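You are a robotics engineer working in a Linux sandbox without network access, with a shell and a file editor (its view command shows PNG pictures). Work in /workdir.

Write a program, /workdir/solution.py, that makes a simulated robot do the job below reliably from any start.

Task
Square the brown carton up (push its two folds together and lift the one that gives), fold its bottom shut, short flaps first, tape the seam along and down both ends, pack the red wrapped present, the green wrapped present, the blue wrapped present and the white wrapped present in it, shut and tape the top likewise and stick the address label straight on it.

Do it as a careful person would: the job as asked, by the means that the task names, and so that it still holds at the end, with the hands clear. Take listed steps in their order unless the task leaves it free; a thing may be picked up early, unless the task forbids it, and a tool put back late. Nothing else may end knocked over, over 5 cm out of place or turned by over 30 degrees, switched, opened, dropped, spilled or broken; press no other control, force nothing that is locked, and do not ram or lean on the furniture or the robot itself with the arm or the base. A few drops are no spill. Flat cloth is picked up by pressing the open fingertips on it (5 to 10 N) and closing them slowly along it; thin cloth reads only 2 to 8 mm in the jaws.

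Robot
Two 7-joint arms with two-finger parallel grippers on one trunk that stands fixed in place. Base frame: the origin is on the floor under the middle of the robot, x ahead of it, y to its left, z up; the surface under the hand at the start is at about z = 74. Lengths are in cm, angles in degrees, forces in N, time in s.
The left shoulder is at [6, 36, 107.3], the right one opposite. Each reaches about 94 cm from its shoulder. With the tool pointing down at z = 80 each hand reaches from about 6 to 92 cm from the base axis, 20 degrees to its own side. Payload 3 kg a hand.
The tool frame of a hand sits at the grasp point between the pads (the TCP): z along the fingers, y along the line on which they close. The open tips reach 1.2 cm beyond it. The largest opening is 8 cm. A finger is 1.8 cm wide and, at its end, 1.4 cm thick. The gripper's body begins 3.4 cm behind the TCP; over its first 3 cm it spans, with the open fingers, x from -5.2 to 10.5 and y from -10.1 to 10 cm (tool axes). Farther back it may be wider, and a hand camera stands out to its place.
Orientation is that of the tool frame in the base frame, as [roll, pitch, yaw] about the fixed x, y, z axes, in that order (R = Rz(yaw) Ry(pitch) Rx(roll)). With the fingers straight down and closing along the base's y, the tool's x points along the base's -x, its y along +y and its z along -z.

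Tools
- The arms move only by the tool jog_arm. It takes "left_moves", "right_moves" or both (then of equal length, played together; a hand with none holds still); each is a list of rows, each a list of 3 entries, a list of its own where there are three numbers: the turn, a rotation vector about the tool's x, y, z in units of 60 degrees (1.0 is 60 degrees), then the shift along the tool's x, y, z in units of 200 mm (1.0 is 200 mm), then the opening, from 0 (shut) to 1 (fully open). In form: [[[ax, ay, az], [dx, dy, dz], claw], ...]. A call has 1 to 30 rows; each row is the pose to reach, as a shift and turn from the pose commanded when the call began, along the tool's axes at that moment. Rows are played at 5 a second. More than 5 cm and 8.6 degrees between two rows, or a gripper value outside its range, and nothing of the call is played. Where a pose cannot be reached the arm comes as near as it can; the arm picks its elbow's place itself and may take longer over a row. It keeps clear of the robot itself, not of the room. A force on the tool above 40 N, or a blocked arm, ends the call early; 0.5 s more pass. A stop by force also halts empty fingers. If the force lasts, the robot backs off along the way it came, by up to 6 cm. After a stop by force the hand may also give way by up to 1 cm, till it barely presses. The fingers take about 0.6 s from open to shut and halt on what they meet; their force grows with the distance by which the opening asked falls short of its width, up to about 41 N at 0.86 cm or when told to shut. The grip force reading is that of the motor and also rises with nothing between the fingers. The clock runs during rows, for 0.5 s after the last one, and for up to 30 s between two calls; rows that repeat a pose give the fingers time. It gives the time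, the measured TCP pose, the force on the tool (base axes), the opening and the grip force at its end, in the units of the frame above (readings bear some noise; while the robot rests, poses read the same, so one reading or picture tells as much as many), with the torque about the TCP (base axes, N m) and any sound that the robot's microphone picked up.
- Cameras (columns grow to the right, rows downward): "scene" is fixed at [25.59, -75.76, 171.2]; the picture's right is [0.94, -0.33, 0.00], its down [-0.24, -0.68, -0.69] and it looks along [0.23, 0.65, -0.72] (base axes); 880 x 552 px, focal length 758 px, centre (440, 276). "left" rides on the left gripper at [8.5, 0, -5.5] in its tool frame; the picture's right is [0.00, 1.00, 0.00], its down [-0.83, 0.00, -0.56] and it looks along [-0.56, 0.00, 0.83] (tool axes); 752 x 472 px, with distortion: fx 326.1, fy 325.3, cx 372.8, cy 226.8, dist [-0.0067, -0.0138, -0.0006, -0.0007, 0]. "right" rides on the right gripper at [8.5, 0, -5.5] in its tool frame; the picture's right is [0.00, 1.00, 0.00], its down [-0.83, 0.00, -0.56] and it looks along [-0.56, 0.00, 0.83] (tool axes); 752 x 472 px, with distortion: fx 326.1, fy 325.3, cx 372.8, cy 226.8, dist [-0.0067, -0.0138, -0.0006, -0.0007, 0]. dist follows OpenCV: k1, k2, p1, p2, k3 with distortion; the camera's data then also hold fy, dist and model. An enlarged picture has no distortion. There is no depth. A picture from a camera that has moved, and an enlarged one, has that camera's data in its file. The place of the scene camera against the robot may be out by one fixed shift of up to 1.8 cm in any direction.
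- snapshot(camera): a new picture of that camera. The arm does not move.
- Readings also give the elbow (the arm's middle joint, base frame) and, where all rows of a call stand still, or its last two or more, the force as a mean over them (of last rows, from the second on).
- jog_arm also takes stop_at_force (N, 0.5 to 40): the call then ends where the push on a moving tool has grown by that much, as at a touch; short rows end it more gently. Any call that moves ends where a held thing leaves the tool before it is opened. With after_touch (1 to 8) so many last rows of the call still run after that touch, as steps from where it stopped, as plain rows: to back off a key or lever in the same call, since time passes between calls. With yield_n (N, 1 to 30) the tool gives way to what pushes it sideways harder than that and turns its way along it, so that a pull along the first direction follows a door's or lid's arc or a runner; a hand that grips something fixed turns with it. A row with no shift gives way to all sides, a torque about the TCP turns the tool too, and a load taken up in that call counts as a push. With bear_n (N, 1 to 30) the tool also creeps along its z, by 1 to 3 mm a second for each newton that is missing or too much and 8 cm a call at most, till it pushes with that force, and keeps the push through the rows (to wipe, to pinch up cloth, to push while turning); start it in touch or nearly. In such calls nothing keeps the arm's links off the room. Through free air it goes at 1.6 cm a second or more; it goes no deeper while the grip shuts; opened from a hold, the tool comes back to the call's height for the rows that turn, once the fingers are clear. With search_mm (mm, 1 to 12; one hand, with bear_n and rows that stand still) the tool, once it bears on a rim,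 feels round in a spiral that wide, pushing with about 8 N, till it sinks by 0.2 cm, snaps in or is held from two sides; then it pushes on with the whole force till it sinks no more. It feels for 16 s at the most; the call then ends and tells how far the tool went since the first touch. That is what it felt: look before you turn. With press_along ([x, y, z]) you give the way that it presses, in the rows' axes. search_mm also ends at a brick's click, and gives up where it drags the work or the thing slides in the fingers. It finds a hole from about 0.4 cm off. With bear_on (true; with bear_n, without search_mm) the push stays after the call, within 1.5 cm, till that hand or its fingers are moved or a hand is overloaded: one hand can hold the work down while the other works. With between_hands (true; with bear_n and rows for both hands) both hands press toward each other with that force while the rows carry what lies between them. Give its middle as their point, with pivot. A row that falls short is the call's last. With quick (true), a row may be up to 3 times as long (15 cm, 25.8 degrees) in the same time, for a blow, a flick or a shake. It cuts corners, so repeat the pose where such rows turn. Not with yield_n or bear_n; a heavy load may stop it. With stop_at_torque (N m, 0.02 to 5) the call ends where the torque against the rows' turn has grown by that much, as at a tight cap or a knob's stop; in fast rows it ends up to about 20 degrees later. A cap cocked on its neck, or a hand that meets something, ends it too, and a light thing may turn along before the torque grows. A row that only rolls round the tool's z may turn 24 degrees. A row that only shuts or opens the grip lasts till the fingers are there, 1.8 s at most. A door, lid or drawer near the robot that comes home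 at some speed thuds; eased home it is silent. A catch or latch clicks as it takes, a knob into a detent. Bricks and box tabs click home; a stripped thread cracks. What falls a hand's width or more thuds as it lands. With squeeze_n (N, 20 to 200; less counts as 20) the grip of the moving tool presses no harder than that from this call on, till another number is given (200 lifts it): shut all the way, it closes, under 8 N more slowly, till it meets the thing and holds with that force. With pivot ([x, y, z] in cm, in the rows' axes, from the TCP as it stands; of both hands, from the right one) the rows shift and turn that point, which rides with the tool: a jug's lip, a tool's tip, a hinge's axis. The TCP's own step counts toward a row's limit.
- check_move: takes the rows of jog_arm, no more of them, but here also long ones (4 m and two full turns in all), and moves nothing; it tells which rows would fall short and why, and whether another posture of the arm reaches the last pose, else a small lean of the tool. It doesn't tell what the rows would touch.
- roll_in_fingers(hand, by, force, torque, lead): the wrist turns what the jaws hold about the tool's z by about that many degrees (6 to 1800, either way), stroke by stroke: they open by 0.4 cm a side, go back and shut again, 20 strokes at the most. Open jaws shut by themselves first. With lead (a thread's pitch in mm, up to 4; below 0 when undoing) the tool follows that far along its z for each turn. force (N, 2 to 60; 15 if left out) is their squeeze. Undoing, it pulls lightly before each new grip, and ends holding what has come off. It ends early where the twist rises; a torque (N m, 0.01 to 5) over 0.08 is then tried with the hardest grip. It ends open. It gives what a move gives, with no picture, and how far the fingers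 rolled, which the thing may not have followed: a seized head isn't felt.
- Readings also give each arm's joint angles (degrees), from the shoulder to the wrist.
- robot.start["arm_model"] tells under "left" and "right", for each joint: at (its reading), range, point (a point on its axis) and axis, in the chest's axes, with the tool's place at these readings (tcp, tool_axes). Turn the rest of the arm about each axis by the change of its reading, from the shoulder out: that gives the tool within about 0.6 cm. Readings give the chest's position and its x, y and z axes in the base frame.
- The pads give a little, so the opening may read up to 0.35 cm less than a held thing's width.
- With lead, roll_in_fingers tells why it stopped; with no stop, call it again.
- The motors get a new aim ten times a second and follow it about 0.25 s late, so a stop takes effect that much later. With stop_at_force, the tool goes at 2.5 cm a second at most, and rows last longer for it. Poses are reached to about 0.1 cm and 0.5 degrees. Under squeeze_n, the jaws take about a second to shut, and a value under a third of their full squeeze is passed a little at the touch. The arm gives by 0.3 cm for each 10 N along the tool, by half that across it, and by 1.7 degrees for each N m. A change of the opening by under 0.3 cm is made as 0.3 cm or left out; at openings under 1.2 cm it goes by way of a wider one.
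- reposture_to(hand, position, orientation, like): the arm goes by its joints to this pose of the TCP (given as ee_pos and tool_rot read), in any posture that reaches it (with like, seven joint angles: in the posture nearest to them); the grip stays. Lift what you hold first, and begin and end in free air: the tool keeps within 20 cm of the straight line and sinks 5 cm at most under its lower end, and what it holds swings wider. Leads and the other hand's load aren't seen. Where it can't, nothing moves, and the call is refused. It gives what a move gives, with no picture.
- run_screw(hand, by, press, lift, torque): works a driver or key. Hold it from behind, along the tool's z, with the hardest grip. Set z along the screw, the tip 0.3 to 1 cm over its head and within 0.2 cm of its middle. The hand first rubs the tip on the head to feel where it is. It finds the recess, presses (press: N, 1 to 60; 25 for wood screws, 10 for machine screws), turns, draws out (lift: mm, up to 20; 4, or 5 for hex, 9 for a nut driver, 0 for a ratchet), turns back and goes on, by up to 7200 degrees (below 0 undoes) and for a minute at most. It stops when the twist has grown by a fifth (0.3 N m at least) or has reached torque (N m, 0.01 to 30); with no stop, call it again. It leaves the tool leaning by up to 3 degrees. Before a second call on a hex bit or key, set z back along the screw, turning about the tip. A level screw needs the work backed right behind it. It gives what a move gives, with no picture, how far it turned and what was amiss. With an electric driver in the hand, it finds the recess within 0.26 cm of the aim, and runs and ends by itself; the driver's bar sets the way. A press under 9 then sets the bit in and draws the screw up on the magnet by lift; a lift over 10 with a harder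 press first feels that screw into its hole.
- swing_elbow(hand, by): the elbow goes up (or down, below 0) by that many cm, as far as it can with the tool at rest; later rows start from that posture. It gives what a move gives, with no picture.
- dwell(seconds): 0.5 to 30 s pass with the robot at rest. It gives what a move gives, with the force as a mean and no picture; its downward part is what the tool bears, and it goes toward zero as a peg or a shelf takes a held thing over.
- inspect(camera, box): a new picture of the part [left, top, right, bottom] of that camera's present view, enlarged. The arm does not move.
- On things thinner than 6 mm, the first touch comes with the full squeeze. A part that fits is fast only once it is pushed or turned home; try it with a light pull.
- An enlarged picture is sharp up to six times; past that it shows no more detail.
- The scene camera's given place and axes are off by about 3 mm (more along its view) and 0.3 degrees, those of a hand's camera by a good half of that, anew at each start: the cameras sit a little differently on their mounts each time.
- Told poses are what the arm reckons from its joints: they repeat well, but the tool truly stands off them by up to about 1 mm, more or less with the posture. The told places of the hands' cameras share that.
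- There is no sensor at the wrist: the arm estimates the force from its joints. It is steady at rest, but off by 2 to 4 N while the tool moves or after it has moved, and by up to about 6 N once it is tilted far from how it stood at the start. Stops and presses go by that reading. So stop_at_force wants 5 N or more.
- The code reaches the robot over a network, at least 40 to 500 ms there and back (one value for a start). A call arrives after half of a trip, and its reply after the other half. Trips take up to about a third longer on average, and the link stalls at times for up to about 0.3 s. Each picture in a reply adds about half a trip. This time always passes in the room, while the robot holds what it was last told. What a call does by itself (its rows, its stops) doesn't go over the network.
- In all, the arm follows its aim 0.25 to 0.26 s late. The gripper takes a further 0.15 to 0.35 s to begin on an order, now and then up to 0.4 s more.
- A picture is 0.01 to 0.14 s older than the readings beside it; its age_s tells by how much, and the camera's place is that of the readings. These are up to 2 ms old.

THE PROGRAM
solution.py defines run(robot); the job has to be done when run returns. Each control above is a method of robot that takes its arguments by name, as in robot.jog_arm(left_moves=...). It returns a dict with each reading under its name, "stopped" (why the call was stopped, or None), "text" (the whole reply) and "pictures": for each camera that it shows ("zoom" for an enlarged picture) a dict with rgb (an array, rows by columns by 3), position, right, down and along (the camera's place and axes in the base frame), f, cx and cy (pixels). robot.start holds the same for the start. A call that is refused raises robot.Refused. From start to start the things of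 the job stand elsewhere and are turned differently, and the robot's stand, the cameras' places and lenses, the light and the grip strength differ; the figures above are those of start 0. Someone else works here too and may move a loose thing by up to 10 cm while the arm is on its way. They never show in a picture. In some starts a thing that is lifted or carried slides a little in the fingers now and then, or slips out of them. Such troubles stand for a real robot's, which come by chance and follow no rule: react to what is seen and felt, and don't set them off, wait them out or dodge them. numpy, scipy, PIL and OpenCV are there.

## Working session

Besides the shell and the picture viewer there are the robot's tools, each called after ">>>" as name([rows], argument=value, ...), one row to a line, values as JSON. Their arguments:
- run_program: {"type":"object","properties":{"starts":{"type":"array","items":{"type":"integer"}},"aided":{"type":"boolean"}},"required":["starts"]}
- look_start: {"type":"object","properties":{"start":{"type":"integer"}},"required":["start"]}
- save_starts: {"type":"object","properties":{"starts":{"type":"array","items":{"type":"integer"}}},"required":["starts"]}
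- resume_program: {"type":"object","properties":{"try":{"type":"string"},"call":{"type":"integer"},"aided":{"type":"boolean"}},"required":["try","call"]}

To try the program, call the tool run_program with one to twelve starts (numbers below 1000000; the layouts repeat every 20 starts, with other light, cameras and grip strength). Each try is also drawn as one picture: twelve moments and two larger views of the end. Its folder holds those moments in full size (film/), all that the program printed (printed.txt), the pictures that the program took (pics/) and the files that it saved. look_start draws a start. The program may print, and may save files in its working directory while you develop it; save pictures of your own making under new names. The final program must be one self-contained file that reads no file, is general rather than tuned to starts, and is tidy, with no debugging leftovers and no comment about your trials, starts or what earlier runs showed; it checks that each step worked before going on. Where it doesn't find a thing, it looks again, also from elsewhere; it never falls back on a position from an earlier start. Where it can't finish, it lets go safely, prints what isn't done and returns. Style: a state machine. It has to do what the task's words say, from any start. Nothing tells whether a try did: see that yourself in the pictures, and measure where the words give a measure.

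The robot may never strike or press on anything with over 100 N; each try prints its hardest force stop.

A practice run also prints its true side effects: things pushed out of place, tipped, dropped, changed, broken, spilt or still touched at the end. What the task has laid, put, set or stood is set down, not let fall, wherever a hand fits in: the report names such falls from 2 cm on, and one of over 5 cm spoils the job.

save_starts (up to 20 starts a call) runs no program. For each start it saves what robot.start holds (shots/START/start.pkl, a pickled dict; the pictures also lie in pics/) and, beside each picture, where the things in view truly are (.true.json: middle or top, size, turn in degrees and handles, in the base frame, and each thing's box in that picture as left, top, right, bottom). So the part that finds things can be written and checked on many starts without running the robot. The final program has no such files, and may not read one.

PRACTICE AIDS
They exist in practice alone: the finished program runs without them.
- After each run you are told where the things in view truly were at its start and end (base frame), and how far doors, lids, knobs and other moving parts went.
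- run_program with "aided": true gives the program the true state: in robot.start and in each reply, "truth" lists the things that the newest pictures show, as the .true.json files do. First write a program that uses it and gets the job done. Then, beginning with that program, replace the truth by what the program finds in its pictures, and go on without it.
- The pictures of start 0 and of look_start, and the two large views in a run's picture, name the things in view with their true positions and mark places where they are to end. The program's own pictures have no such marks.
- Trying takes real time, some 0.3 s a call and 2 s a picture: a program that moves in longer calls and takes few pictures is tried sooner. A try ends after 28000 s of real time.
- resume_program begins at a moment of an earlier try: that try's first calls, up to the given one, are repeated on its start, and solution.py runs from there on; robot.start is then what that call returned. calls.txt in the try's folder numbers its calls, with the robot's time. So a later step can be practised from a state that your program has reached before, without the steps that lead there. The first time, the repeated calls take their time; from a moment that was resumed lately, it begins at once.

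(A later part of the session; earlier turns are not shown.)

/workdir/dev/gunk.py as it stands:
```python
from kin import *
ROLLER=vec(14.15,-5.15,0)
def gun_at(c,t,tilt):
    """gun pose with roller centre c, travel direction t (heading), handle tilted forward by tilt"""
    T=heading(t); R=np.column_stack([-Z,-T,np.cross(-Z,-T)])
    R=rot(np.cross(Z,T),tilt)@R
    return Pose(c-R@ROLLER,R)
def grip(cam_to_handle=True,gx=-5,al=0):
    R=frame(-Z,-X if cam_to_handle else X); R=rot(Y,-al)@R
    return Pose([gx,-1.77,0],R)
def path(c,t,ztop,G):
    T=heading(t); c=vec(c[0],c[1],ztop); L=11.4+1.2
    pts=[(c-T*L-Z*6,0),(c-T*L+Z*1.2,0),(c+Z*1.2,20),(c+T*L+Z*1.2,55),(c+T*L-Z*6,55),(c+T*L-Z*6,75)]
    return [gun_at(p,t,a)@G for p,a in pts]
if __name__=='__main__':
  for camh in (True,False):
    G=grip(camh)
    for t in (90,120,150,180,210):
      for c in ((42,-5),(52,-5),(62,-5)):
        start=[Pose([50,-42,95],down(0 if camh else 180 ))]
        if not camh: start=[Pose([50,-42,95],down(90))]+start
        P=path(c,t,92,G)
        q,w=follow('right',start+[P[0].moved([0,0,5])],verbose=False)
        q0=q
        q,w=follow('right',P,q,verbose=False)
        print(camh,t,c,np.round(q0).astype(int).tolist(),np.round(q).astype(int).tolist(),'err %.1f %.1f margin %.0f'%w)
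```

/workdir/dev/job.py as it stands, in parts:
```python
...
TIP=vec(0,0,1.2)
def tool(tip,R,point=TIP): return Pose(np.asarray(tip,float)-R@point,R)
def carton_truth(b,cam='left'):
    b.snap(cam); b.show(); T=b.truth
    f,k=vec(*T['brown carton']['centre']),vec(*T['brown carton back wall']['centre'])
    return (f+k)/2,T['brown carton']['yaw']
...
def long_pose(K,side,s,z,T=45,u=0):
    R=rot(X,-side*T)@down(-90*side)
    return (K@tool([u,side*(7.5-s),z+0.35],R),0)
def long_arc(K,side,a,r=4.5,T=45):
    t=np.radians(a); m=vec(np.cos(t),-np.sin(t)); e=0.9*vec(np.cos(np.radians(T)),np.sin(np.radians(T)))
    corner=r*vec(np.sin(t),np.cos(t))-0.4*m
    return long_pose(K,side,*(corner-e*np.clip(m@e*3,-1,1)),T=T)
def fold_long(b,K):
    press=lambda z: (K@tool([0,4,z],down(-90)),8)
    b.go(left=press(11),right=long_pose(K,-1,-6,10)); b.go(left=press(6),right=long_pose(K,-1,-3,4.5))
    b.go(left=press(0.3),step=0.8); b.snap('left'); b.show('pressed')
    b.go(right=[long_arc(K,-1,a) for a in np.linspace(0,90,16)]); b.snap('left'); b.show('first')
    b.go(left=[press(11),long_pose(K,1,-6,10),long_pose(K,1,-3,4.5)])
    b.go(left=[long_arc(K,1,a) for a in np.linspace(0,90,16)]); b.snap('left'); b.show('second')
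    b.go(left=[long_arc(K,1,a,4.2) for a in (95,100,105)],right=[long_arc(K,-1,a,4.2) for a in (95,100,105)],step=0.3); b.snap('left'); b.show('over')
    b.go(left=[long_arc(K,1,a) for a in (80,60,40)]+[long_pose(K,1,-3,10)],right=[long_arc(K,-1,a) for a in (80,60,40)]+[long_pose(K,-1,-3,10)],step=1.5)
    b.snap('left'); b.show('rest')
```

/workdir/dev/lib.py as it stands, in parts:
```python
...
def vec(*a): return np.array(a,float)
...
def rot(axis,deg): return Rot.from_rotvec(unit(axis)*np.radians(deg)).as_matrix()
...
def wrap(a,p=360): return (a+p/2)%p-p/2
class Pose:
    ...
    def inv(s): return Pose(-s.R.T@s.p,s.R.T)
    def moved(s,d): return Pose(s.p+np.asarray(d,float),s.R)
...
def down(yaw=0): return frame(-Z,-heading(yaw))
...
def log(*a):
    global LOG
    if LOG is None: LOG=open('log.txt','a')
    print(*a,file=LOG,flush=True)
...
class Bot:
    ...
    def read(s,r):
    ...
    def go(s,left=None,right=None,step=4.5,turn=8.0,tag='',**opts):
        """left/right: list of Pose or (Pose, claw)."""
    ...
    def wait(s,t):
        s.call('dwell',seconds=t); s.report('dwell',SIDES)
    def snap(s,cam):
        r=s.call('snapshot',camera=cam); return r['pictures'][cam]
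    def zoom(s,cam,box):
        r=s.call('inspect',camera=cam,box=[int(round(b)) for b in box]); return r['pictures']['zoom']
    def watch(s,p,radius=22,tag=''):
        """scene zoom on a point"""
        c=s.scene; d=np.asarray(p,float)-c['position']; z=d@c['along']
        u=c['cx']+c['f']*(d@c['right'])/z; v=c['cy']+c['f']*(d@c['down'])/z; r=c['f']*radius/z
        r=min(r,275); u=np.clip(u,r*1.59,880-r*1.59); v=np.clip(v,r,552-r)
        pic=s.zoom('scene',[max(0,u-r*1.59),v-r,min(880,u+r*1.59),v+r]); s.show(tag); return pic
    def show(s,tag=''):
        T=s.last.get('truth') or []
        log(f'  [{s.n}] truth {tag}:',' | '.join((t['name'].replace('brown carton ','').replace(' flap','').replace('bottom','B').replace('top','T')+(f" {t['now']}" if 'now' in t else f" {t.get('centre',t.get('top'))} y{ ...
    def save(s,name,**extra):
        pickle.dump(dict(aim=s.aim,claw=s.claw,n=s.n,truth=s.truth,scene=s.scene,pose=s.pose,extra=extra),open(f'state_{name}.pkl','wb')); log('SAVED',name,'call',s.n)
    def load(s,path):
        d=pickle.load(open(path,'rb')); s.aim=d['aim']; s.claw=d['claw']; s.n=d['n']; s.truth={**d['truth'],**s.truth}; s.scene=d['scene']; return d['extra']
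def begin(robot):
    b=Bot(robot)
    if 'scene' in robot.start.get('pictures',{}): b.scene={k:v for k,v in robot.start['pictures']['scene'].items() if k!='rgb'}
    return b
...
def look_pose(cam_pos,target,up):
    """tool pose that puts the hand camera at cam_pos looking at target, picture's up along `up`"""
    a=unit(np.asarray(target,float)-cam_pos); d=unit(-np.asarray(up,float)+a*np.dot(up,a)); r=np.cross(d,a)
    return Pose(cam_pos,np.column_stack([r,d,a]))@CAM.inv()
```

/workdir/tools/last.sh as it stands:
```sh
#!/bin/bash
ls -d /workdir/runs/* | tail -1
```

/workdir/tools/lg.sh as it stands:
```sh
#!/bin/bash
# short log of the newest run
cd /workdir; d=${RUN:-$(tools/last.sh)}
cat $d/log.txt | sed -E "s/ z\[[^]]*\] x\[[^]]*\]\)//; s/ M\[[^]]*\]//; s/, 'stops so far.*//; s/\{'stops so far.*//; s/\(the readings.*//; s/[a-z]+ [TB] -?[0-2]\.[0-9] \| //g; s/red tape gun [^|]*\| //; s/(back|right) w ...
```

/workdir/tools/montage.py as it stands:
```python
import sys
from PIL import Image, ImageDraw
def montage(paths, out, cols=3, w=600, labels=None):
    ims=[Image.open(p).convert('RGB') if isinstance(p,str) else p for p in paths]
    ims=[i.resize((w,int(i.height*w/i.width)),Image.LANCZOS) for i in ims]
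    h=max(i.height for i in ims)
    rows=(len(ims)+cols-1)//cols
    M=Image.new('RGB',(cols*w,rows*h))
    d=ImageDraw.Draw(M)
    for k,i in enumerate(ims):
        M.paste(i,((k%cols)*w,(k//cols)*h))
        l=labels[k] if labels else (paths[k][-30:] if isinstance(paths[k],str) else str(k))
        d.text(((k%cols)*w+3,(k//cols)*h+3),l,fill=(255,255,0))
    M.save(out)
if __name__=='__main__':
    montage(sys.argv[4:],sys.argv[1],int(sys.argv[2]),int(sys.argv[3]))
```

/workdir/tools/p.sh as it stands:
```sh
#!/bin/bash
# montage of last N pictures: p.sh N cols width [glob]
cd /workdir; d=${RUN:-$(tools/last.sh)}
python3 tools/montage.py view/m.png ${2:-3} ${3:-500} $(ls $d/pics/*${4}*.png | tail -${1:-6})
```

```bash
cd /workdir && python3 - <<'E'
s=open('dev/job.py').read()
i=s.index('def fold_long')
s=s[:i]+'''def edge_pose(K,side,a,r,T=25): return long_pose(K,side,r*np.sin(np.radians(a))-0.5,r*np.cos(np.radians(a))-0.14,T)
def start_long(b,K,h,side):
    b.go(**{h:edge_pose(K,side,0,6.8)},step=0.3,stop_at_force=8)
    r=(K.inv()@b.aim[h]@TIP)[2]-0.21; log('r',r)
    b.go(**{h:[edge_pose(K,side,a,r-0.4) for a in np.linspace(0,30,10)]+[long_arc(K,side,a,r,T) for a,r,T in zip(np.linspace(35,65,8),np.linspace(6.8,6.4,8),np.linspace(27,55,8))]})
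def fold_long(b,K):
    press=lambda z: (K@tool([0,4,z],down(-90)),8)
    b.go(left=press(11),right=edge_pose(K,-1,0,11)); b.go(left=press(6),right=edge_pose(K,-1,0,8.5))
    b.go(left=press(0.3),step=0.8)
    start_long(b,K,'right',-1); b.snap('left'); b.show('first')
    b.go(left=[press(11),edge_pose(K,1,0,11),edge_pose(K,1,0,8.5)],right=[long_arc(K,-1,65,6.4,55)]+[long_arc(K,-1,a,6.2,55) for a in (75,85)])
    start_long(b,K,'left',1); b.snap('left'); b.show('second')
    b.go(left=[long_arc(K,1,a,6.2,55) for a in (70,75,80,85,88,90)],right=[long_arc(K,-1,a,6.2,55) for a in (85,85,85,85,88,90)]); b.snap('left'); b.show('both')
    b.go(left=[long_arc(K,1,a,6.2,55) for a in (75,60,40)]+[long_pose(K,1,0,11)],right=[long_arc(K,-1,a,6.2,55) for a in (75,60,40)]+[long_pose(K,-1,0,11)],step=1.5)
    b.snap('left'); b.show('rest')
from gunk import gun_at, grip as gun_grip
def hold_pose(K,x,z,T=20,c=5): return (K@tool([x,0,z],rot(Y,-T)@down(0),vec(0.9,0,1.2)),c)
'''
open('dev/job.py','w').write(s)
E
cat > solution.py <<'E'
import sys; sys.path.insert(0,'/workdir/dev')
from job import *
def run(robot):
    b=begin(robot); K=b.load('/workdir/runs/023_start10/state_d.pkl')['K']
    fold_long(b,K); b.save('e',K=K)
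    b.go(right=Pose([50,-42,105],down(0)),left=hold_pose(K,-8,10))
    c,yaw=carton_truth(b); log(c,yaw); K=Pose([c[0],c[1],91.3],rot(Z,wrap(yaw-15,180)+15))
    b.go(left=[hold_pose(K,-8,5),hold_pose(K,-8,1.2)],step=1); b.go(left=hold_pose(K,-8,0.4),step=0.2); b.snap('left'); b.show('held')
    b.snap('right'); t=b.truth['red tape gun']
    W=Pose(t['centre'],rot(Z,t['yaw'])); G=gun_grip(True,-5); P=W@G
    b.go(right=[(P.moved([0,0,8]),6),(P,6)],step=3); b.grip('right',0)
    b.go(right=P.moved([0,0,28]),step=3)
    gun=lambda x,z,tilt: K@gun_at(vec(x,0,z),180,tilt)@G
    b.go(right=[gun(14.5,6,0).moved([-3,-16,0]),gun(14.5,6,0)]); b.go(right=gun(14,-4.5,0),step=2); b.watch(K@vec(10,0,0),18)
    b.save('f',K=K,G=G,W=W)
E
```

```text
(no output)
```

>>> resume_program(try="023_start10", call=71, aided=true)

```text
start 10: the program ran to its end; ended at 147 s after 26 calls; force stops 0; side effects: parcel back bottom is still touched; parcel front bottom is still touched; parcel gun is still touched; picture: runs/025_start10/film.png
truly, at the start (base frame, cm): brown carton middle [61.5, -6.0, 74.2], turned -90.0 degrees; wrapped present middle [60.8, 24.4, 76.5], turned -83.0 degrees; brown carton inside top [57.0, -6.0, 81.8], turned -90.0 degrees; wrapped present middle [61.4, 14.4, 76.7], turned -90.0 degrees; wrapped present middle [52.4, 23.8, 76.2], turned -88.0 degrees; wrapped present middle [53.0, 13.8, 76.4], turned -81.0 degrees; address label middle [75.4, 19.5, 81.5], turned -90.0 degrees; brown carton back bottom flap middle [52.6, -21.0, 75.1], turned to 0.0 degrees (shut 90.0, open 0.0); brown carton front bottom flap middle [52.6, -6.0, 74.2], turned to 0.0 degrees (shut 90.0, open 0.0); brown carton right bottom flap middle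 [53.0, -24.5, 74.4], turned to -0.0 degrees (shut 90.0, open 0.0); brown carton left bottom flap middle [53.0, -2.5, 74.8], turned to 0.0 degrees (shut 90.0, open 0.0); brown carton back wall middle [61.5, -21.0, 75.1], turned to 178.0 degrees (shut 90.0, open 0.0); present board middle [56.9, 19.1, 74.4], turned -86.0 degrees; brown carton right wall middle [61.5, -24.5, 74.4], turned to 2.0 degrees (shut 90.0, open 0.0); brown carton left wall middle [61.5, -2.5, 74.8], turned to 2.0 degrees (shut 90.0, open 0.0); brown carton back top flap middle [70.4, -21.0, 75.1], turned to 0.0 degrees (shut 90.0, open 0.0)
truly, at the end (base frame, cm): brown carton middle [55.1, -1.7, 86.6], turned -166.0 degrees; brown carton inside top [56.9, -9.2, 91.1], turned -166.0 degrees; wrapped present middle [61.4, 14.4, 76.7], turned -90.0 degrees; wrapped present middle [52.4, 23.8, 76.2], turned -88.0 degrees; wrapped present middle [53.0, 13.8, 76.4], turned -81.0 degrees; address label middle [75.4, 19.5, 81.5], turned -90.0 degrees; brown carton right bottom flap middle [49.5, -11.2, 91.3], turned to 89.6 degrees (shut 90.0, open 0.0); red tape gun middle [75.5, -5.6, 101.3], turned 42.0 degrees; brown carton back bottom flap middle [57.2, -13.1, 92.0], turned to 85.8 degrees (shut 90.0, open 0.0); brown carton right wall middle [45.7, -11.9, 86.6], turned to 87.4 degrees (shut 90.0, open 0.0); brown carton front bottom flap middle [56.0, -5.4, 91.8], turned to 88.5 degrees (shut 90.0, open 0.0); brown carton back wall middle [58.1, -16.8, 86.6], turned to 92.6 degrees (shut 90.0, open 0.0); brown carton left bottom flap middle [63.7, -7.3, 91.3], turned to 89.7 degrees (shut 90.0, open 0.0); brown carton right top flap middle [45.8, -11.9, 78.2], turned to 1.1 degrees (shut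 90.0, open 0.0); brown carton back top flap middle [58.1, -16.7, 77.8], turned to 1.7 degrees (shut 90.0, open 0.0); brown carton left wall middle [67.5, -6.6, 86.6], turned to 87.4 degrees (shut 90.0, open 0.0)
truly, parts that move: brown carton back bottom flap turns from 90 (shut) to 0 (open) degrees: 0 at the start, -1.3 to 86.2 on the way, 85.8 at the end; brown carton front bottom flap turns from 90 (shut) to 0 (open) degrees: 0 at the start, -0.2 to 88.5 on the way, 88.5 at the end; brown carton right bottom flap turns from 90 (shut) to 0 (open) degrees: -0 at the start, -0 to 89.6 on the way, 89.6 at the end; brown carton left bottom flap turns from 90 (shut) to 0 (open) degrees: 0 at the start, 0 to 89.7 on the way, 89.7 at the end; brown carton back wall turns from 90 (shut) to 0 (open) degrees: 178 at the start, 92.5 to 178 on the way, 92.6 at the end; brown carton right wall turns from 90 (shut) to 0 (open) degrees: 2 at the start, 2 to 87.5 on the way, 87.4 at the end; brown carton left wall turns from 90 (shut) to 0 (open) degrees: 2 at the start, 2 to 87.5 on the way, 87.4 at the end; brown carton back top flap turns from 90 (shut) to 0 (open) degrees: 0 at the start, 0 to 7.3 on the way, 1.7 at the end
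```

```bash
cd /workdir && tools/lg.sh '6,$p'; tools/p.sh 4 2 620
```

```text
#75 t=106.4  {'stopped': 'stopped in row 5 (right hand): the force on the tool changed by as much as was asked; the commanded pose now l'}
    r P([59.17,-19.36,100.36] err [-0.03,-0.14,0.96] 0.2 F[0.7,-0.4,1.1] o0.0 g26.7 q[-15,8,27,121,26,56,-109]
r 7.7633190962984004
    r P([57.7,-13.33,96.31] err [0.1,-0.07,0.17] 0.3 F[0.8,-2.5,3.6] o0.0 g26.7 q[-20,19,32,120,52,62,-129]
  [77] truth first: front T 5.2 | left wall 87.5 | back B 61.4 | left B 88.7 | right B 88.9 | C [55.3,-3.2,86.6] y-165.0 t90
    l P([54.84,-2.7,101.08] err [0.04,0.08,-0.02] 0.5 F[-2.5,-1.4,0.8] o0.0 g24.6 q[-92,-16,126,120,47,39,-72]
    r P([57.5,-12.71,94.19] err [0.03,0.05,0.18] 0.3 F[0.8,-1.2,4.0] o0.0 g26.6 q[-20,22,32,121,53,60,-130]
#79 t=114.9  {'stopped': 'stopped in row 6 (left hand): the force on the tool changed by as much as was asked; the commanded pose now li'}
    l P([54.88,-2.74,100.38] err [0.08,0.04,0.98] 0.4 F[-2.7,1.0,0.6] o0.0 g24.1 q[-92,-17,126,120,48,39,-73]
r 7.778923316396547
    l P([56.45,-8.55,96.28] err [0.05,0.19,0.14] 0.3 F[-3.2,0.9,5.3] o0.0 g24.7 q[-104,-26,140,116,107,41,-120]
  [81] truth second: back T 7.3 | left wall 87.4 | back B 81.6 | front B 61.8 | left B 89.0 | right B 89.5 | C [55.5,-3.6,86.6] y-165.0 t90
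    l P([56.58,-9.18,93.62] err [0.04,0.11,0.14] 0.2 F[-5.9,-0.8,5.0] o0.0 g25.1 q[-105,-30,140,115,111,43,-122]
    r P([57.55,-12.66,93.7] err [0.09,0.05,0.22] 0.3 F[2.3,-0.6,4.0] o0.0 g26.5 q[-19,22,32,120,53,59,-130]
  [83] truth both: back T 5.6 | left wall 87.4 | back B 86.2 | front B 87.0 | left B 89.6 | right B 89.6 | C [55.4,-3.3,86.6] y-165.0 t90
    l P([54.89,-2.91,103.44] err [0.05,0.03,-0.06] 0.3 F[-2.9,-3.2,-0.4] o0.0 g24.2 q[-96,-10,131,124,76,34,-99]
    r P([59.19,-19.05,103.63] err [0.03,0.01,0.13] 0.5 F[0.4,1.3,-3.4] o0.0 g26.1 q[-22,10,29,117,43,69,-120]
  [85] truth rest: left wall 87.5 | back B 47.6 | front B 43.4 | left B 88.5 | right B 88.6 | C [55.3,-3.2,86.6] y-165.0 t90
SAVED e call 85
    l P([49.69,-12.87,102.6] err [-0.0,0.09,-0.14] 0.2 F[-0.6,-0.3,1.7] o4.95 g0.0 q[-64,-49,102,104,37,57,43]
    r P([50.09,-41.99,105.13] err [0.09,0.01,0.13] 0.4 F[2.3,0.6,-1.8] o0.0 g26.7 q[-42,-20,33,139,13,58,-18]
  [87] truth : left wall 87.5 | back B 47.6 | front B 43.4 | left B 88.5 | right B 88.6 | C [55.3,-3.2,86.6] y-165.0 t90
[ 57.05 -10.7   86.6 ] -165.0
    l P([49.78,-12.65,94.29] err [0.04,0.01,0.35] 0.5 F[-1.6,-0.5,10.1] o4.95 g0.0 q[-68,-53,109,108,43,48,42]
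    l P([49.79,-12.69,93.63] err [0.05,-0.03,0.49] 0.5 F[-0.7,1.1,10.7] o4.91 g0.1 q[-68,-54,110,108,43,48,42]
  [90] truth held: left wall 87.4 | back B 83.8 | front B 87.6 | left B 89.6 | right B 89.5 | C [55.1,-1.7,86.6] y-166.0 t90
    r P([59.09,-45.65,77.11] err [0.25,-0.02,0.21] 0.3 F[0.6,-1.7,0.0] o6.01 g0.1 q[-35,33,22,126,-29,25,1]
#93 t=137.2 grip 
    r P([59.02,-45.66,77.1] err [0.18,-0.03,0.2] 0.4 F[1.5,-1.4,-1.7] o2.18 g34.2 q[-35,33,22,126,-29,25,1]
    r P([58.88,-45.56,105.14] err [0.04,0.07,0.24] 0.5 F[1.2,0.0,-6.6] o2.18 g33.8 q[-44,0,34,122,0,59,-20]
    r P([74.34,-6.01,116.58] err [0.02,0.06,0.13] 0.4 F[0.2,0.0,-8.2] o2.18 g33.8 q[-18,49,43,69,59,82,73]
    r P([73.83,-6.2,106.13] err [-0.01,0.0,0.18] 0.3 F[1.2,-0.8,-5.1] o2.18 g34.3 q[-19,56,43,74,56,80,65]
  [97] truth : left wall 87.4 | back B 85.8 | front B 88.5 | left B 89.7 | right B 89.6 | C [55.1,-1.7,86.6] y-166.0 t90
SAVED f call 97
```

View /workdir/view/m.png

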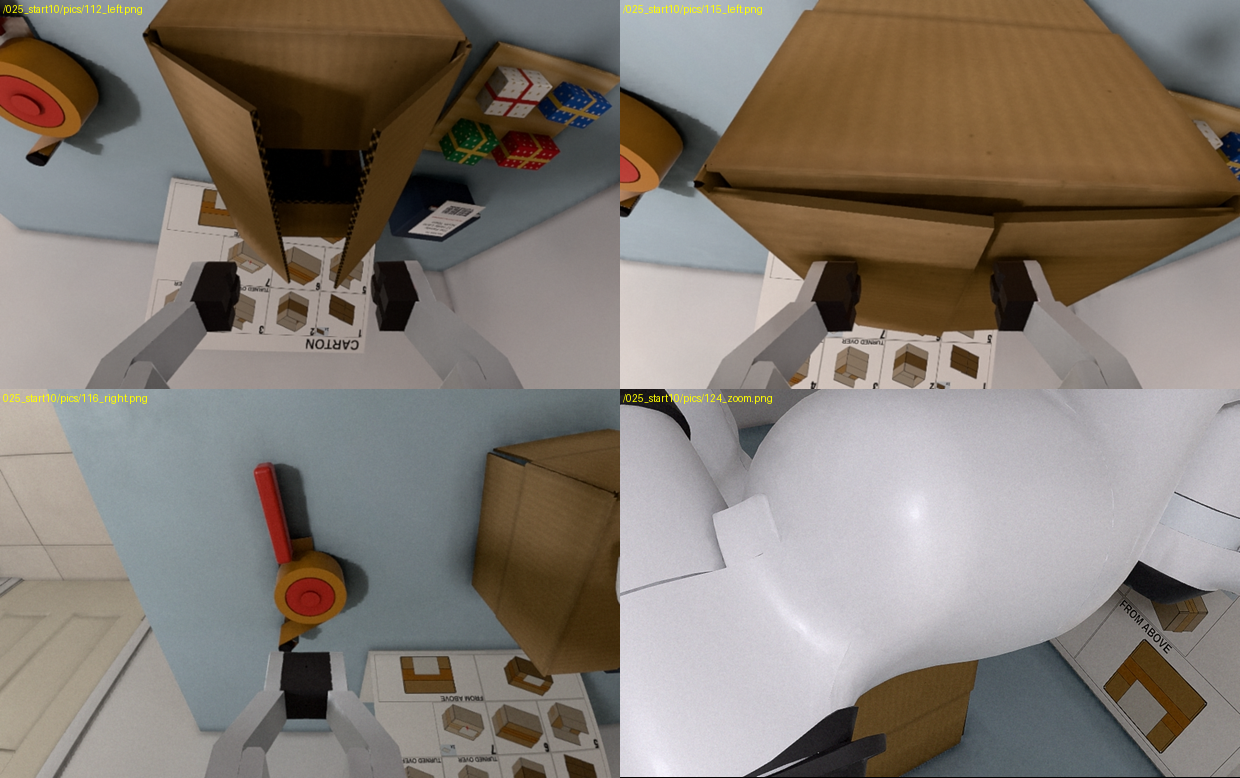

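```bash
cd /workdir && cat > solution.py <<'E'
import sys; sys.path.insert(0,'/workdir/dev')
from job import *
def run(robot):
    b=begin(robot); e=b.load('/workdir/runs/025_start10/state_f.pkl'); G=e['G']
    K=Pose([56.6,-9.25,91.9],rot(Z,14))
    gun=lambda x,z,tilt: K@gun_at(vec(x,0,z),180,tilt)@G
    b.go(right=gun(13.6,-5,0),step=1); b.wait(0.5)
    for x in (12.8,12.5,12.2,11.9): b.go(right=gun(x,-5,0),step=0.3)
    b.go(right=gun(12.0,-0.3,0),step=0.5)
    b.go(right=[gun(11.4+0.8*np.cos(a),0.8*np.sin(a),0) for a in np.radians([15,30,45,60,75,90])])
    b.go(right=gun(7,0.8,0),step=0.5); b.snap('left'); b.show()
    b.go(right=gun(2,0.8,0),step=0.5); b.snap('left'); b.show(); b.save('g',K=K,G=G,W=e['W'])
    b.go(left=b.aim['left'].moved([0,0,6]),step=1); b.snap('left'); b.show()
    b.go(left=look_pose(K@vec(10,20,16),K@vec(6,0,0),-Z)); b.snap('left'); b.show()
E
```

```text
(no output)
```

>>> resume_program(try="025_start10", call=97, aided=true)

```text
start 10: the program ran to its end; ended at 170 s after 16 calls; force stops 0; side effects: parcel gun is still touched; picture: runs/026_start10/film.png
truly, at the start (base frame, cm): brown carton middle [61.5, -6.0, 74.2], turned -90.0 degrees; wrapped present middle [60.8, 24.4, 76.5], turned -83.0 degrees; brown carton inside top [57.0, -6.0, 81.8], turned -90.0 degrees; wrapped present middle [61.4, 14.4, 76.7], turned -90.0 degrees; wrapped present middle [52.4, 23.8, 76.2], turned -88.0 degrees; wrapped present middle [53.0, 13.8, 76.4], turned -81.0 degrees; address label middle [75.4, 19.5, 81.5], turned -90.0 degrees; brown carton back bottom flap middle [52.6, -21.0, 75.1], turned to 0.0 degrees (shut 90.0, open 0.0); brown carton front bottom flap middle [52.6, -6.0, 74.2], turned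 to 0.0 degrees (shut 90.0, open 0.0); brown carton right bottom flap middle [53.0, -24.5, 74.4], turned to -0.0 degrees (shut 90.0, open 0.0); brown carton left bottom flap middle [53.0, -2.5, 74.8], turned to 0.0 degrees (shut 90.0, open 0.0); brown carton back wall middle [61.5, -21.0, 75.1], turned to 178.0 degrees (shut 90.0, open 0.0); present board middle [56.9, 19.1, 74.4], turned -86.0 degrees; brown carton right wall middle [61.5, -24.5, 74.4], turned to 2.0 degrees (shut 90.0, open 0.0); brown carton left wall middle [61.5, -2.5, 74.8], turned to 2.0 degrees (shut 90.0, open 0.0); brown carton back top flap middle [70.4, -21.0, 75.1], turned to 0.0 degrees (shut 90.0, open 0.0)
truly, at the end (base frame, cm): brown carton middle [54.9, -1.7, 86.6], turned -166.0 degrees; wrapped present middle [60.8, 24.4, 76.5], turned -83.0 degrees; brown carton inside top [56.8, -9.2, 91.1], turned -166.0 degrees; wrapped present middle [61.4, 14.4, 76.7], turned -90.0 degrees; wrapped present middle [52.4, 23.8, 76.2], turned -88.0 degrees; wrapped present middle [53.0, 13.8, 76.4], turned -81.0 degrees; address label middle [75.4, 19.5, 81.5], turned -90.0 degrees; red tape gun middle [63.1, -6.2, 107.1], turned 110.0 degrees; brown carton front bottom flap middle [55.8, -5.4, 91.7], turned to 90.3 degrees (shut 90.0, open 0.0); brown carton left bottom flap middle [63.6, -7.3, 91.3], turned to 90.0 degrees (shut 90.0, open 0.0); brown carton back bottom flap middle [57.2, -13.1, 91.7], turned to 90.0 degrees (shut 90.0, open 0.0); brown carton left wall middle [67.3, -6.5, 86.6], turned to 87.7 degrees (shut 90.0, open 0.0); brown carton right bottom flap middle [49.4, -11.2, 91.3], turned to 90.0 degrees (shut 90.0, open 0.0); brown carton back wall middle [58.1, -16.8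, 86.6], turned to 92.3 degrees (shut 90.0, open 0.0); brown carton front top flap middle [54.9, -1.8, 77.8], turned to 1.5 degrees (shut 90.0, open 0.0); brown carton right wall middle [45.7, -12.0, 86.6], turned to 87.7 degrees (shut 90.0, open 0.0)
truly, parts that move: brown carton back bottom flap turns from 90 (shut) to 0 (open) degrees: 0 at the start, -1.3 to 90 on the way, 90 at the end; brown carton front bottom flap turns from 90 (shut) to 0 (open) degrees: 0 at the start, -0.2 to 90.3 on the way, 90.3 at the end; brown carton right bottom flap turns from 90 (shut) to 0 (open) degrees: -0 at the start, -0 to 90 on the way, 90 at the end; brown carton left bottom flap turns from 90 (shut) to 0 (open) degrees: 0 at the start, 0 to 90 on the way, 90 at the end; brown carton back wall turns from 90 (shut) to 0 (open) degrees: 178 at the start, 92.3 to 178 on the way, 92.3 at the end; brown carton right wall turns from 90 (shut) to 0 (open) degrees: 2 at the start, 2 to 87.7 on the way, 87.7 at the end; brown carton left wall turns from 90 (shut) to 0 (open) degrees: 2 at the start, 2 to 87.7 on the way, 87.7 at the end; brown carton back top flap turns from 90 (shut) to 0 (open) degrees: 0 at the start, 0 to 7.3 on the way, 2.1 at the end
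```

```bash
cd /workdir && tools/lg.sh; tools/p.sh 4 2 620
```

```text
    r P([73.13,-5.08,106.18] err [0.05,0.06,0.13] 0.4 F[1.1,-2.5,-8.8] o2.18 g33.6 q[-20,54,43,77,58,77,64]
#99 t=150.1 dwell 
    l P([49.79,-12.66,93.52] err [0.05,-0.0,0.38] 0.5 F[-1.0,-0.8,11.5] o4.91 g0.0 q[-68,-54,110,108,43,48,42]
    r P([73.13,-5.09,106.19] err [0.05,0.05,0.14] 0.4 F[1.2,-2.5,-8.6] o2.18 g33.8 q[-20,54,43,77,58,77,64]
    r P([72.32,-5.24,106.2] err [0.02,0.1,0.15] 0.4 F[1.8,0.5,-6.3] o2.18 g34.0 q[-21,52,44,80,59,77,62]
    r P([72.06,-5.33,106.24] err [0.05,0.08,0.19] 0.4 F[2.4,-0.2,-6.3] o2.18 g34.2 q[-21,52,44,80,59,77,62]
    r P([71.78,-5.38,106.26] err [0.06,0.1,0.21] 0.8 F[5.7,0.6,-8.3] o2.18 g34.0 q[-22,51,44,81,59,76,61]
#103 t=153.9  {'heard': 'rip'}
    r P([71.6,-5.51,106.24] err [0.17,0.04,0.19] 1.4 F[7.5,0.3,-7.9] o2.18 g33.6 q[-22,51,44,82,59,76,60]
    r P([71.6,-5.43,110.93] err [0.08,0.1,0.18] 0.5 F[4.7,0.5,-7.7] o2.18 g34.1 q[-23,48,46,82,60,77,64]
    r P([71.02,-5.58,112.03] err [0.08,0.09,0.18] 0.3 F[3.2,-0.1,-7.4] o2.18 g33.7 q[-24,46,46,83,61,77,65]
#106 t=160.8  {'heard': 'rip,rip'}
    r P([66.73,-6.67,112.05] err [0.06,0.07,0.2] 0.1 F[3.8,-0.2,-0.2] o2.18 g33.9 q[-30,38,48,95,65,78,60]
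  [107] truth : back B 90.0 | front B 90.0 | left B 89.7 | right B 89.7 | C [54.9,-1.7,86.6] y-166.0 t90
#108 t=163.7  {'heard': 'rip'}
    r P([61.84,-7.88,112.06] err [0.02,0.07,0.21] 0.2 F[3.5,0.7,1.4] o2.18 g34.0 q[-36,29,51,107,70,79,56]
  [109] truth : back B 90.0 | front B 90.0 | left B 89.7 | right B 89.7 | C [54.9,-1.7,86.6] y-166.0 t90
SAVED g call 109
    l P([49.75,-12.57,99.1] err [0.01,0.09,-0.04] 0.1 F[-0.8,-0.3,1.5] o4.95 g0.0 q[-66,-51,104,106,39,53,43]
  [111] truth : left wall 87.7 | back B 90.0 | front B 90.0 | left B 89.7 | right B 89.7 | C [54.9,-1.7,86.6] y-166.0 t90
    l P([61.86,2.93,105.2] err [-0.06,0.11,-0.04] 0.4 F[-2.2,-0.9,0.4] o4.95 g0.0 q[-106,-22,127,104,39,60,-83]
  [113] truth : left wall 87.7 | back B 90.0 | front B 90.3 | left B 90.0 | right B 90.0 | C [54.9,-1.7,86.6] y-166.0 t90
```

View /workdir/view/m.png

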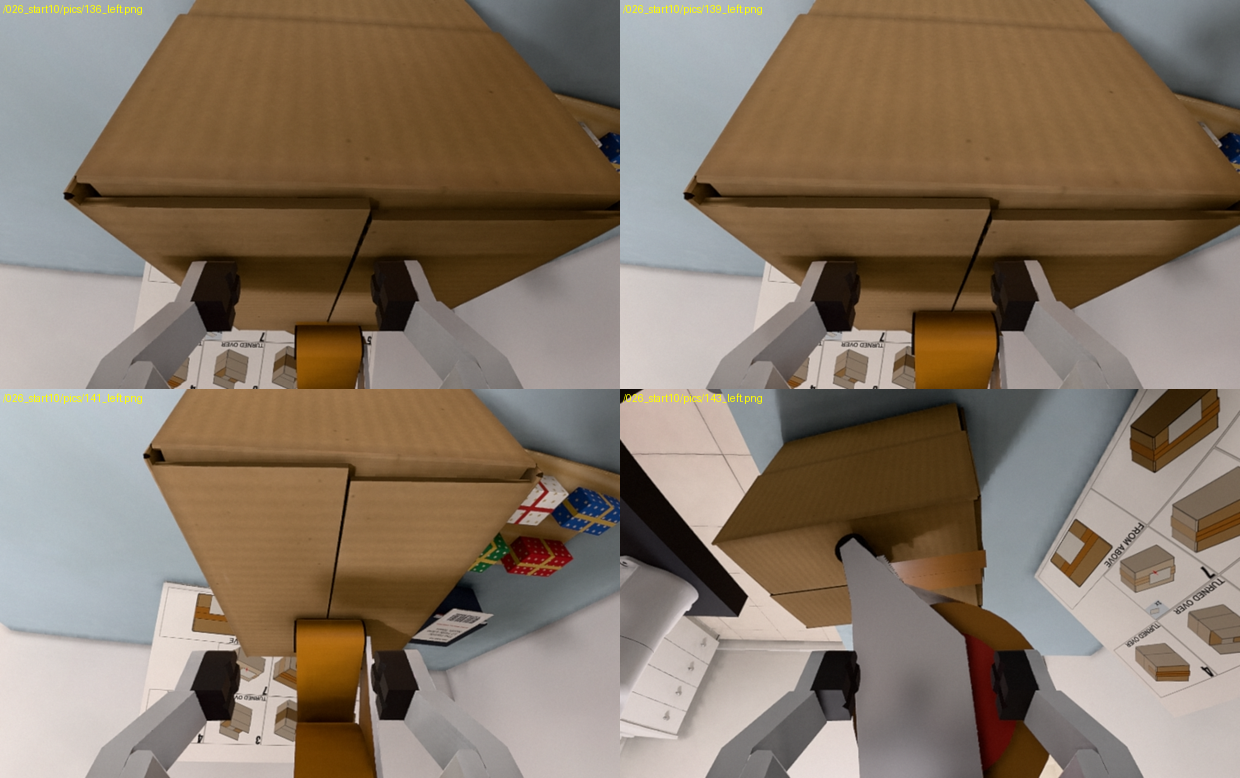

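```bash
cd /workdir
cat > solution.py <<'E'
import sys; sys.path.insert(0,'/workdir/dev')
from job import *
def run(robot):
    b=begin(robot); e=b.load('/workdir/runs/026_start10/state_g.pkl'); G=e['G']; K=e['K']
    gun=lambda x,z,tilt: K@gun_at(vec(x,0,z),180,tilt)@G
    b.go(left=b.aim['left'].moved([0,0,6]),step=1)
    b.go(left=[look_pose(K@vec(5,22,16),K@vec(0,0,0),-Z)])
    for x,t in ((-2,10),(-6,20),(-9,30),(-11.4,40)): b.go(right=gun(x,0.8,t),step=0.7)
    b.snap('left')
    hold=lambda z: (K@tool([5,4.5,z],rot(X,-25)@down(-90),vec(0.9,0,1.2)),5)
    b.go(left=[hold(6),hold(1)]); b.go(left=hold(-0.5),step=0.3); b.save('h',**e)
    b.go(right=[gun(-11.4-0.9*np.cos(a),0.9*np.sin(a),t) for a,t in zip(np.radians([75,60,45,30,15,0]),np.linspace(42,52,6))])
    for z in (-1,-2,-3,-4,-5): b.go(right=gun(-11.95,z,52),step=0.5)
    b.snap('left'); b.watch(K@vec(-11,0,-3),14); b.save('i',**e)
    for t,x in ((45,-11.95),(38,-11.95),(30,-12.3),(20,-12.8)): b.go(right=gun(x,-5,t))
    b.go(right=gun(-18,-5,30),step=1); b.go(right=gun(-18,6,30).moved([3,-18,0]),step=2)
    b.go(left=hold(10)); b.watch(K@vec(-5,0,-3),16)
    b.go(left=look_pose(K@vec(-24,8,10),K@vec(-11,0,-3),-Z)); b.snap('left')
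E
```

```text
(no output)
```

>>> resume_program(try="026_start10", call=109, aided=true)

```text
start 10: the program ran to its end; ended at 204 s after 27 calls; force stops 0; side effects: parcel gun is still touched; picture: runs/027_start10/film.png
truly, at the start (base frame, cm): brown carton middle [61.5, -6.0, 74.2], turned -90.0 degrees; wrapped present middle [60.8, 24.4, 76.5], turned -83.0 degrees; brown carton inside top [57.0, -6.0, 81.8], turned -90.0 degrees; wrapped present middle [61.4, 14.4, 76.7], turned -90.0 degrees; wrapped present middle [52.4, 23.8, 76.2], turned -88.0 degrees; wrapped present middle [53.0, 13.8, 76.4], turned -81.0 degrees; address label middle [75.4, 19.5, 81.5], turned -90.0 degrees; brown carton back bottom flap middle [52.6, -21.0, 75.1], turned to 0.0 degrees (shut 90.0, open 0.0); brown carton front bottom flap middle [52.6, -6.0, 74.2], turned to 0.0 degrees (shut 90.0, open 0.0); brown carton right bottom flap middle [53.0, -24.5, 74.4], turned to -0.0 degrees (shut 90.0, open 0.0); brown carton left bottom flap middle [53.0, -2.5, 74.8], turned to 0.0 degrees (shut 90.0, open 0.0); brown carton back wall middle [61.5, -21.0, 75.1], turned to 178.0 degrees (shut 90.0, open 0.0); present board middle [56.9, 19.1, 74.4], turned -86.0 degrees; brown carton right wall middle [61.5, -24.5, 74.4], turned to 2.0 degrees (shut 90.0, open 0.0); brown carton left wall middle [61.5, -2.5, 74.8], turned to 2.0 degrees (shut 90.0, open 0.0); brown carton back top flap middle [70.4, -21.0, 75.1], turned to 0.0 degrees (shut 90.0, open 0.0)
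truly, at the end (base frame, cm): brown carton middle [54.9, -1.7, 86.6], turned -165.0 degrees; wrapped present middle [60.8, 24.4, 76.5], turned -83.0 degrees; brown carton inside top [57.0, -9.1, 91.1], turned -165.0 degrees; wrapped present middle [61.4, 14.4, 76.7], turned -90.0 degrees; wrapped present middle [52.4, 23.8, 76.2], turned -88.0 degrees; wrapped present middle [53.0, 13.8, 76.4], turned -81.0 degrees; address label middle [75.4, 19.5, 81.5], turned -90.0 degrees; red tape gun middle [39.4, -32.1, 112.9], turned 14.0 degrees; brown carton right bottom flap middle [49.6, -11.2, 91.3], turned to 89.7 degrees (shut 90.0, open 0.0); brown carton right wall middle [45.9, -12.1, 86.6], turned to 87.8 degrees (shut 90.0, open 0.0); brown carton front bottom flap middle [56.0, -5.3, 91.7], turned to 90.0 degrees (shut 90.0, open 0.0); brown carton back bottom flap middle [57.4, -12.9, 91.7], turned to 90.0 degrees (shut 90.0, open 0.0); brown carton right top flap middle [46.0, -12.1, 78.2], turned to 1.1 degrees (shut 90.0, open 0.0); brown carton back wall middle [58.5, -16.6, 86.6], turned to 92.2 degrees (shut 90.0, open 0.0); brown carton front top flap middle [55.0, -1.7, 77.8], turned to 1.2 degrees (shut 90.0, open 0.0); present board middle [56.9, 19.1, 74.4], turned -86.0 degrees
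truly, parts that move: brown carton back bottom flap turns from 90 (shut) to 0 (open) degrees: 0 at the start, 0 to 90 on the way, 90 at the end; brown carton front bottom flap turns from 90 (shut) to 0 (open) degrees: 0 at the start, 0 to 90 on the way, 90 at the end; brown carton right bottom flap turns from 90 (shut) to 0 (open) degrees: -0 at the start, -0 to 89.7 on the way, 89.7 at the end; brown carton left bottom flap turns from 90 (shut) to 0 (open) degrees: 0 at the start, 0 to 89.7 on the way, 89.7 at the end; brown carton back wall turns from 90 (shut) to 0 (open) degrees: 178 at the start, 92.2 to 178 on the way, 92.2 at the end; brown carton right wall turns from 90 (shut) to 0 (open) degrees: 2 at the start, 2 to 87.8 on the way, 87.8 at the end; brown carton left wall turns from 90 (shut) to 0 (open) degrees: 2 at the start, 2 to 87.8 on the way, 87.8 at the end; brown carton back top flap turns from 90 (shut) to 0 (open) degrees: 0 at the start, 0 to 2.1 on the way, 1.4 at the end
```

```bash
cd /workdir && tools/lg.sh; tools/p.sh 5 3 560
```

```text
    l P([49.76,-12.59,99.11] err [0.02,0.07,-0.03] 0.1 F[-0.8,0.0,1.3] o4.95 g0.1 q[-66,-51,104,106,39,53,43]
    l P([56.26,3.45,105.65] err [-0.08,0.03,-0.06] 0.2 F[-2.1,-0.8,0.9] o4.95 g0.1 q[-89,-11,116,117,35,53,-82]
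#112 t=171.9  {'heard': 'rip,rip,rip'}
    r P([54.71,-9.69,112.36] err [0.05,0.04,0.21] 0.2 F[2.5,-0.3,1.6] o2.18 g34.1 q[-45,15,54,122,77,86,40]
#113 t=174.7  {'heard': 'rip'}
    r P([47.55,-11.5,112.0] err [0.05,0.02,0.15] 0.4 F[3.5,-0.1,-0.7] o2.18 g34.3 q[-50,-3,54,136,84,99,25]
#114 t=177.4  {'heard': 'rip'}
    r P([41.45,-13.03,111.1] err [0.03,0.01,0.13] 0.6 F[2.9,-0.9,0.6] o2.18 g34.4 q[-51,-17,51,147,87,110,11]
#115 t=179.8  {'heard': 'rip'}
    r P([36.09,-14.34,109.61] err [-0.02,0.02,0.07] 0.6 F[1.8,-0.5,-1.1] o2.18 g33.8 q[-49,-26,46,156,87,116,-2]
    l P([60.44,-3.88,94.32] err [0.0,0.09,-0.05] 0.2 F[-3.7,-1.2,2.7] o4.95 g0.1 q[-103,-34,132,108,64,45,-84]
    l P([60.49,-3.91,93.33] err [0.05,0.06,0.46] 0.1 F[-6.7,0.3,10.8] o4.99 g1.1 q[-103,-35,132,108,65,45,-85]
SAVED h call 118
    r P([32.01,-15.36,106.41] err [-0.03,0.01,0.06] 0.3 F[0.3,-0.9,-6.8] o2.18 g34.1 q[-48,-28,46,163,84,118,-19]
#120 t=186.4  {'heard': 'rip'}
    r P([32.28,-15.27,105.34] err [-0.1,0.02,-0.01] 0.6 F[-1.7,-3.2,-4.7] o2.18 g33.8 q[-49,-26,47,163,84,115,-21]
    r P([32.3,-15.28,104.4] err [-0.08,0.01,0.05] 0.6 F[-1.7,-2.0,-6.3] o2.22 g33.7 q[-50,-23,48,163,83,114,-22]
#122 t=188.5  {'heard': 'rip'}
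    r P([32.36,-15.33,103.32] err [-0.02,-0.04,-0.03] 0.7 F[-2.5,-0.3,-4.1] o2.22 g33.9 q[-50,-20,49,162,82,111,-24]
    r P([32.37,-15.26,102.37] err [-0.01,0.03,0.02] 0.7 F[-3.1,-2.3,-6.2] o2.22 g34.3 q[-51,-18,50,162,82,109,-25]
    r P([32.36,-15.3,101.36] err [-0.02,-0.01,0.01] 0.6 F[-2.5,-2.8,-5.2] o2.22 g33.8 q[-52,-15,51,162,81,107,-27]
  [126] truth : left wall 87.7 | back B 90.0 | front B 90.0 | left B 89.7 | C [55.1,-1.7,86.6] y-165.0 t90
SAVED i call 126
    r P([34.19,-14.83,102.86] err [0.0,0.01,0.03] 0.6 F[-1.4,-1.2,-7.0] o2.22 g34.9 q[-52,-16,52,159,82,108,-17]
#128 t=192.7  {'heard': 'snap'}
    r P([36.07,-14.31,104.08] err [-0.08,0.04,0.01] 1.0 F[-5.5,-1.1,-5.0] o2.22 g34.0 q[-52,-15,52,157,84,107,-7]
    r P([38.24,-13.82,105.26] err [0.03,0.01,0.09] 1.0 F[-2.4,-2.7,-7.9] o2.22 g34.5 q[-52,-12,53,153,84,106,4]
    r P([40.77,-13.12,106.34] err [-0.14,0.04,0.29] 1.5 F[-9.9,-3.7,2.6] o2.22 g33.7 q[-52,-8,54,148,83,103,17]
    r P([32.74,-15.24,105.26] err [0.06,-0.03,0.09] 0.3 F[2.5,-2.2,-7.0] o2.22 g34.0 q[-49,-25,48,162,84,115,0]
    r P([35.77,-33.18,116.29] err [0.09,0.03,0.12] 0.3 F[1.1,-1.0,-7.1] o2.22 g34.3 q[-64,-18,29,143,59,132,7]
    l P([60.4,-3.89,103.37] err [-0.04,0.08,0.0] 0.1 F[0.5,-0.4,-1.5] o4.95 g0.0 q[-98,-26,125,106,52,50,-74]
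  [134] truth : left wall 87.8 | back B 90.0 | front B 90.0 | left B 89.7 | C [54.9,-1.7,86.6] y-165.0 t90
    l P([40.62,-10.17,98.83] err [0.04,0.04,-0.02] 0.3 F[-1.0,0.4,-0.7] o4.95 g0.0 q[-46,-37,98,126,41,42,10]
```

```bash
cd /workdir && d=runs/027_start10; ls $d/pics/*.png; python3 tools/montage.py view/m.png 2 700 $(ls $d/pics/*.png | sed -n '1p;4,5p') $d/film/$(ls $d/film | tail -1)
```

```text
runs/027_start10/pics/140_left.png
runs/027_start10/pics/149_left.png
runs/027_start10/pics/159_left.png
runs/027_start10/pics/160_zoom.png
runs/027_start10/pics/169_zoom.png
runs/027_start10/pics/171_left.png
```

View /workdir/view/m.png

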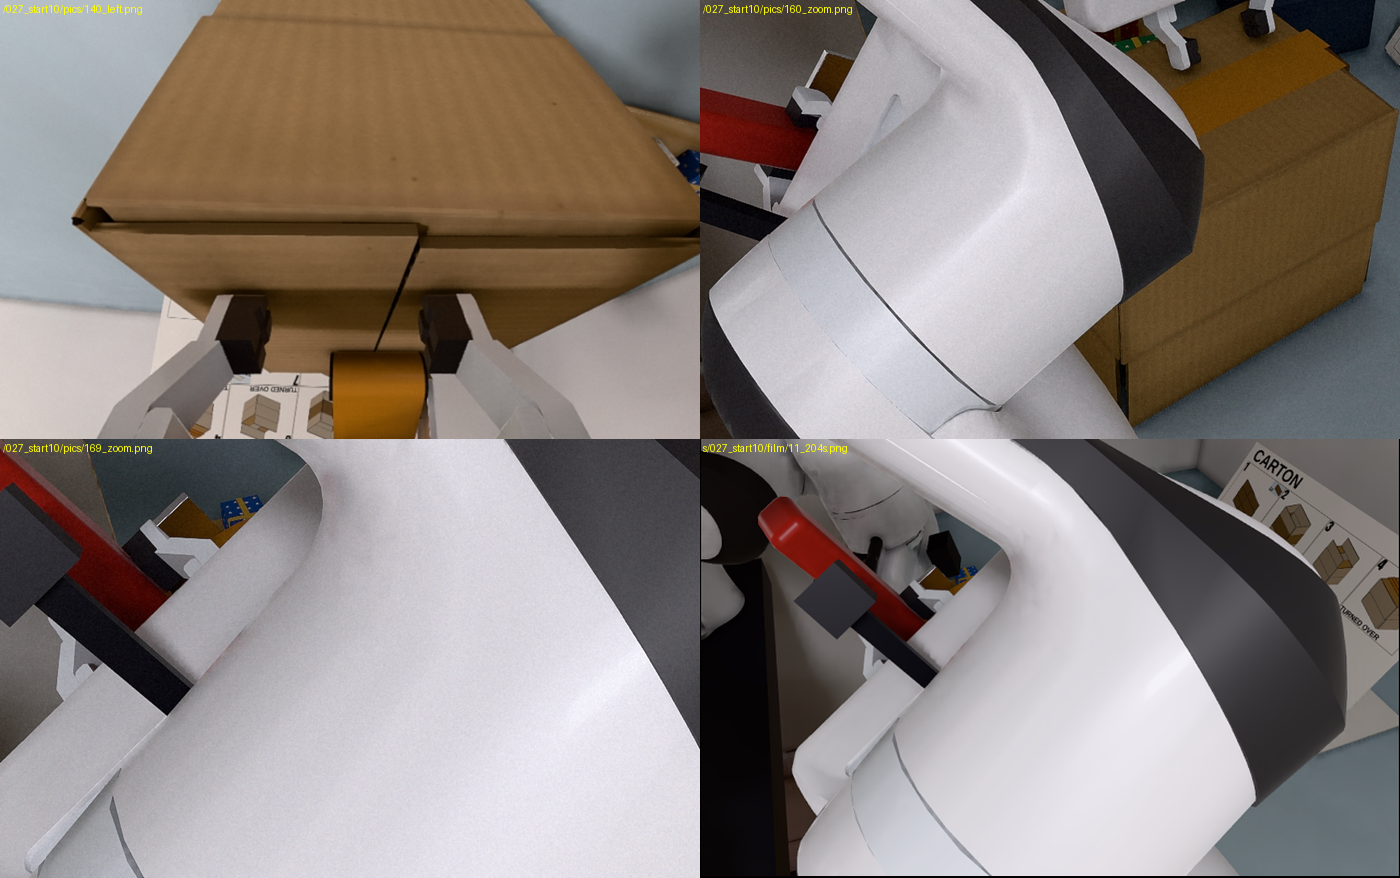

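```bash
cd /workdir && cat > solution.py <<'E'
import sys; sys.path.insert(0,'/workdir/dev')
from job import *
def run(robot):
    b=begin(robot); e=b.load('/workdir/runs/027_start10/state_i.pkl'); G=e['G']; K=e['K']; W=e['W']
    b.aim=dict(b.pose); b.n=136
    P=W@G
    b.go(right=P.moved([0,0,25])); b.go(right=P.moved([0,0,2])); b.go(right=P,step=0.5); b.grip('right',6); b.go(right=P.moved([0,0,22]))
    b.snap('left')
    b.go(left=Pose([50,10,112],down(0)))
    b.go(right=[Pose([60,-25,108],down(0)),Pose([68,-15,106],down(100)),look_pose(K@vec(24,-8,12),K@vec(11,0,-2),-Z)]); b.snap('right'); b.zoom('right',[226,130,526,320])
    b.go(right=Pose([60,-30,108],down(90))); b.go(right=Pose([45,-45,105],down(0))); b.watch(K@vec(0,0,-3),17)
    b.save('j',**e)
E
```

```text
(no output)
```

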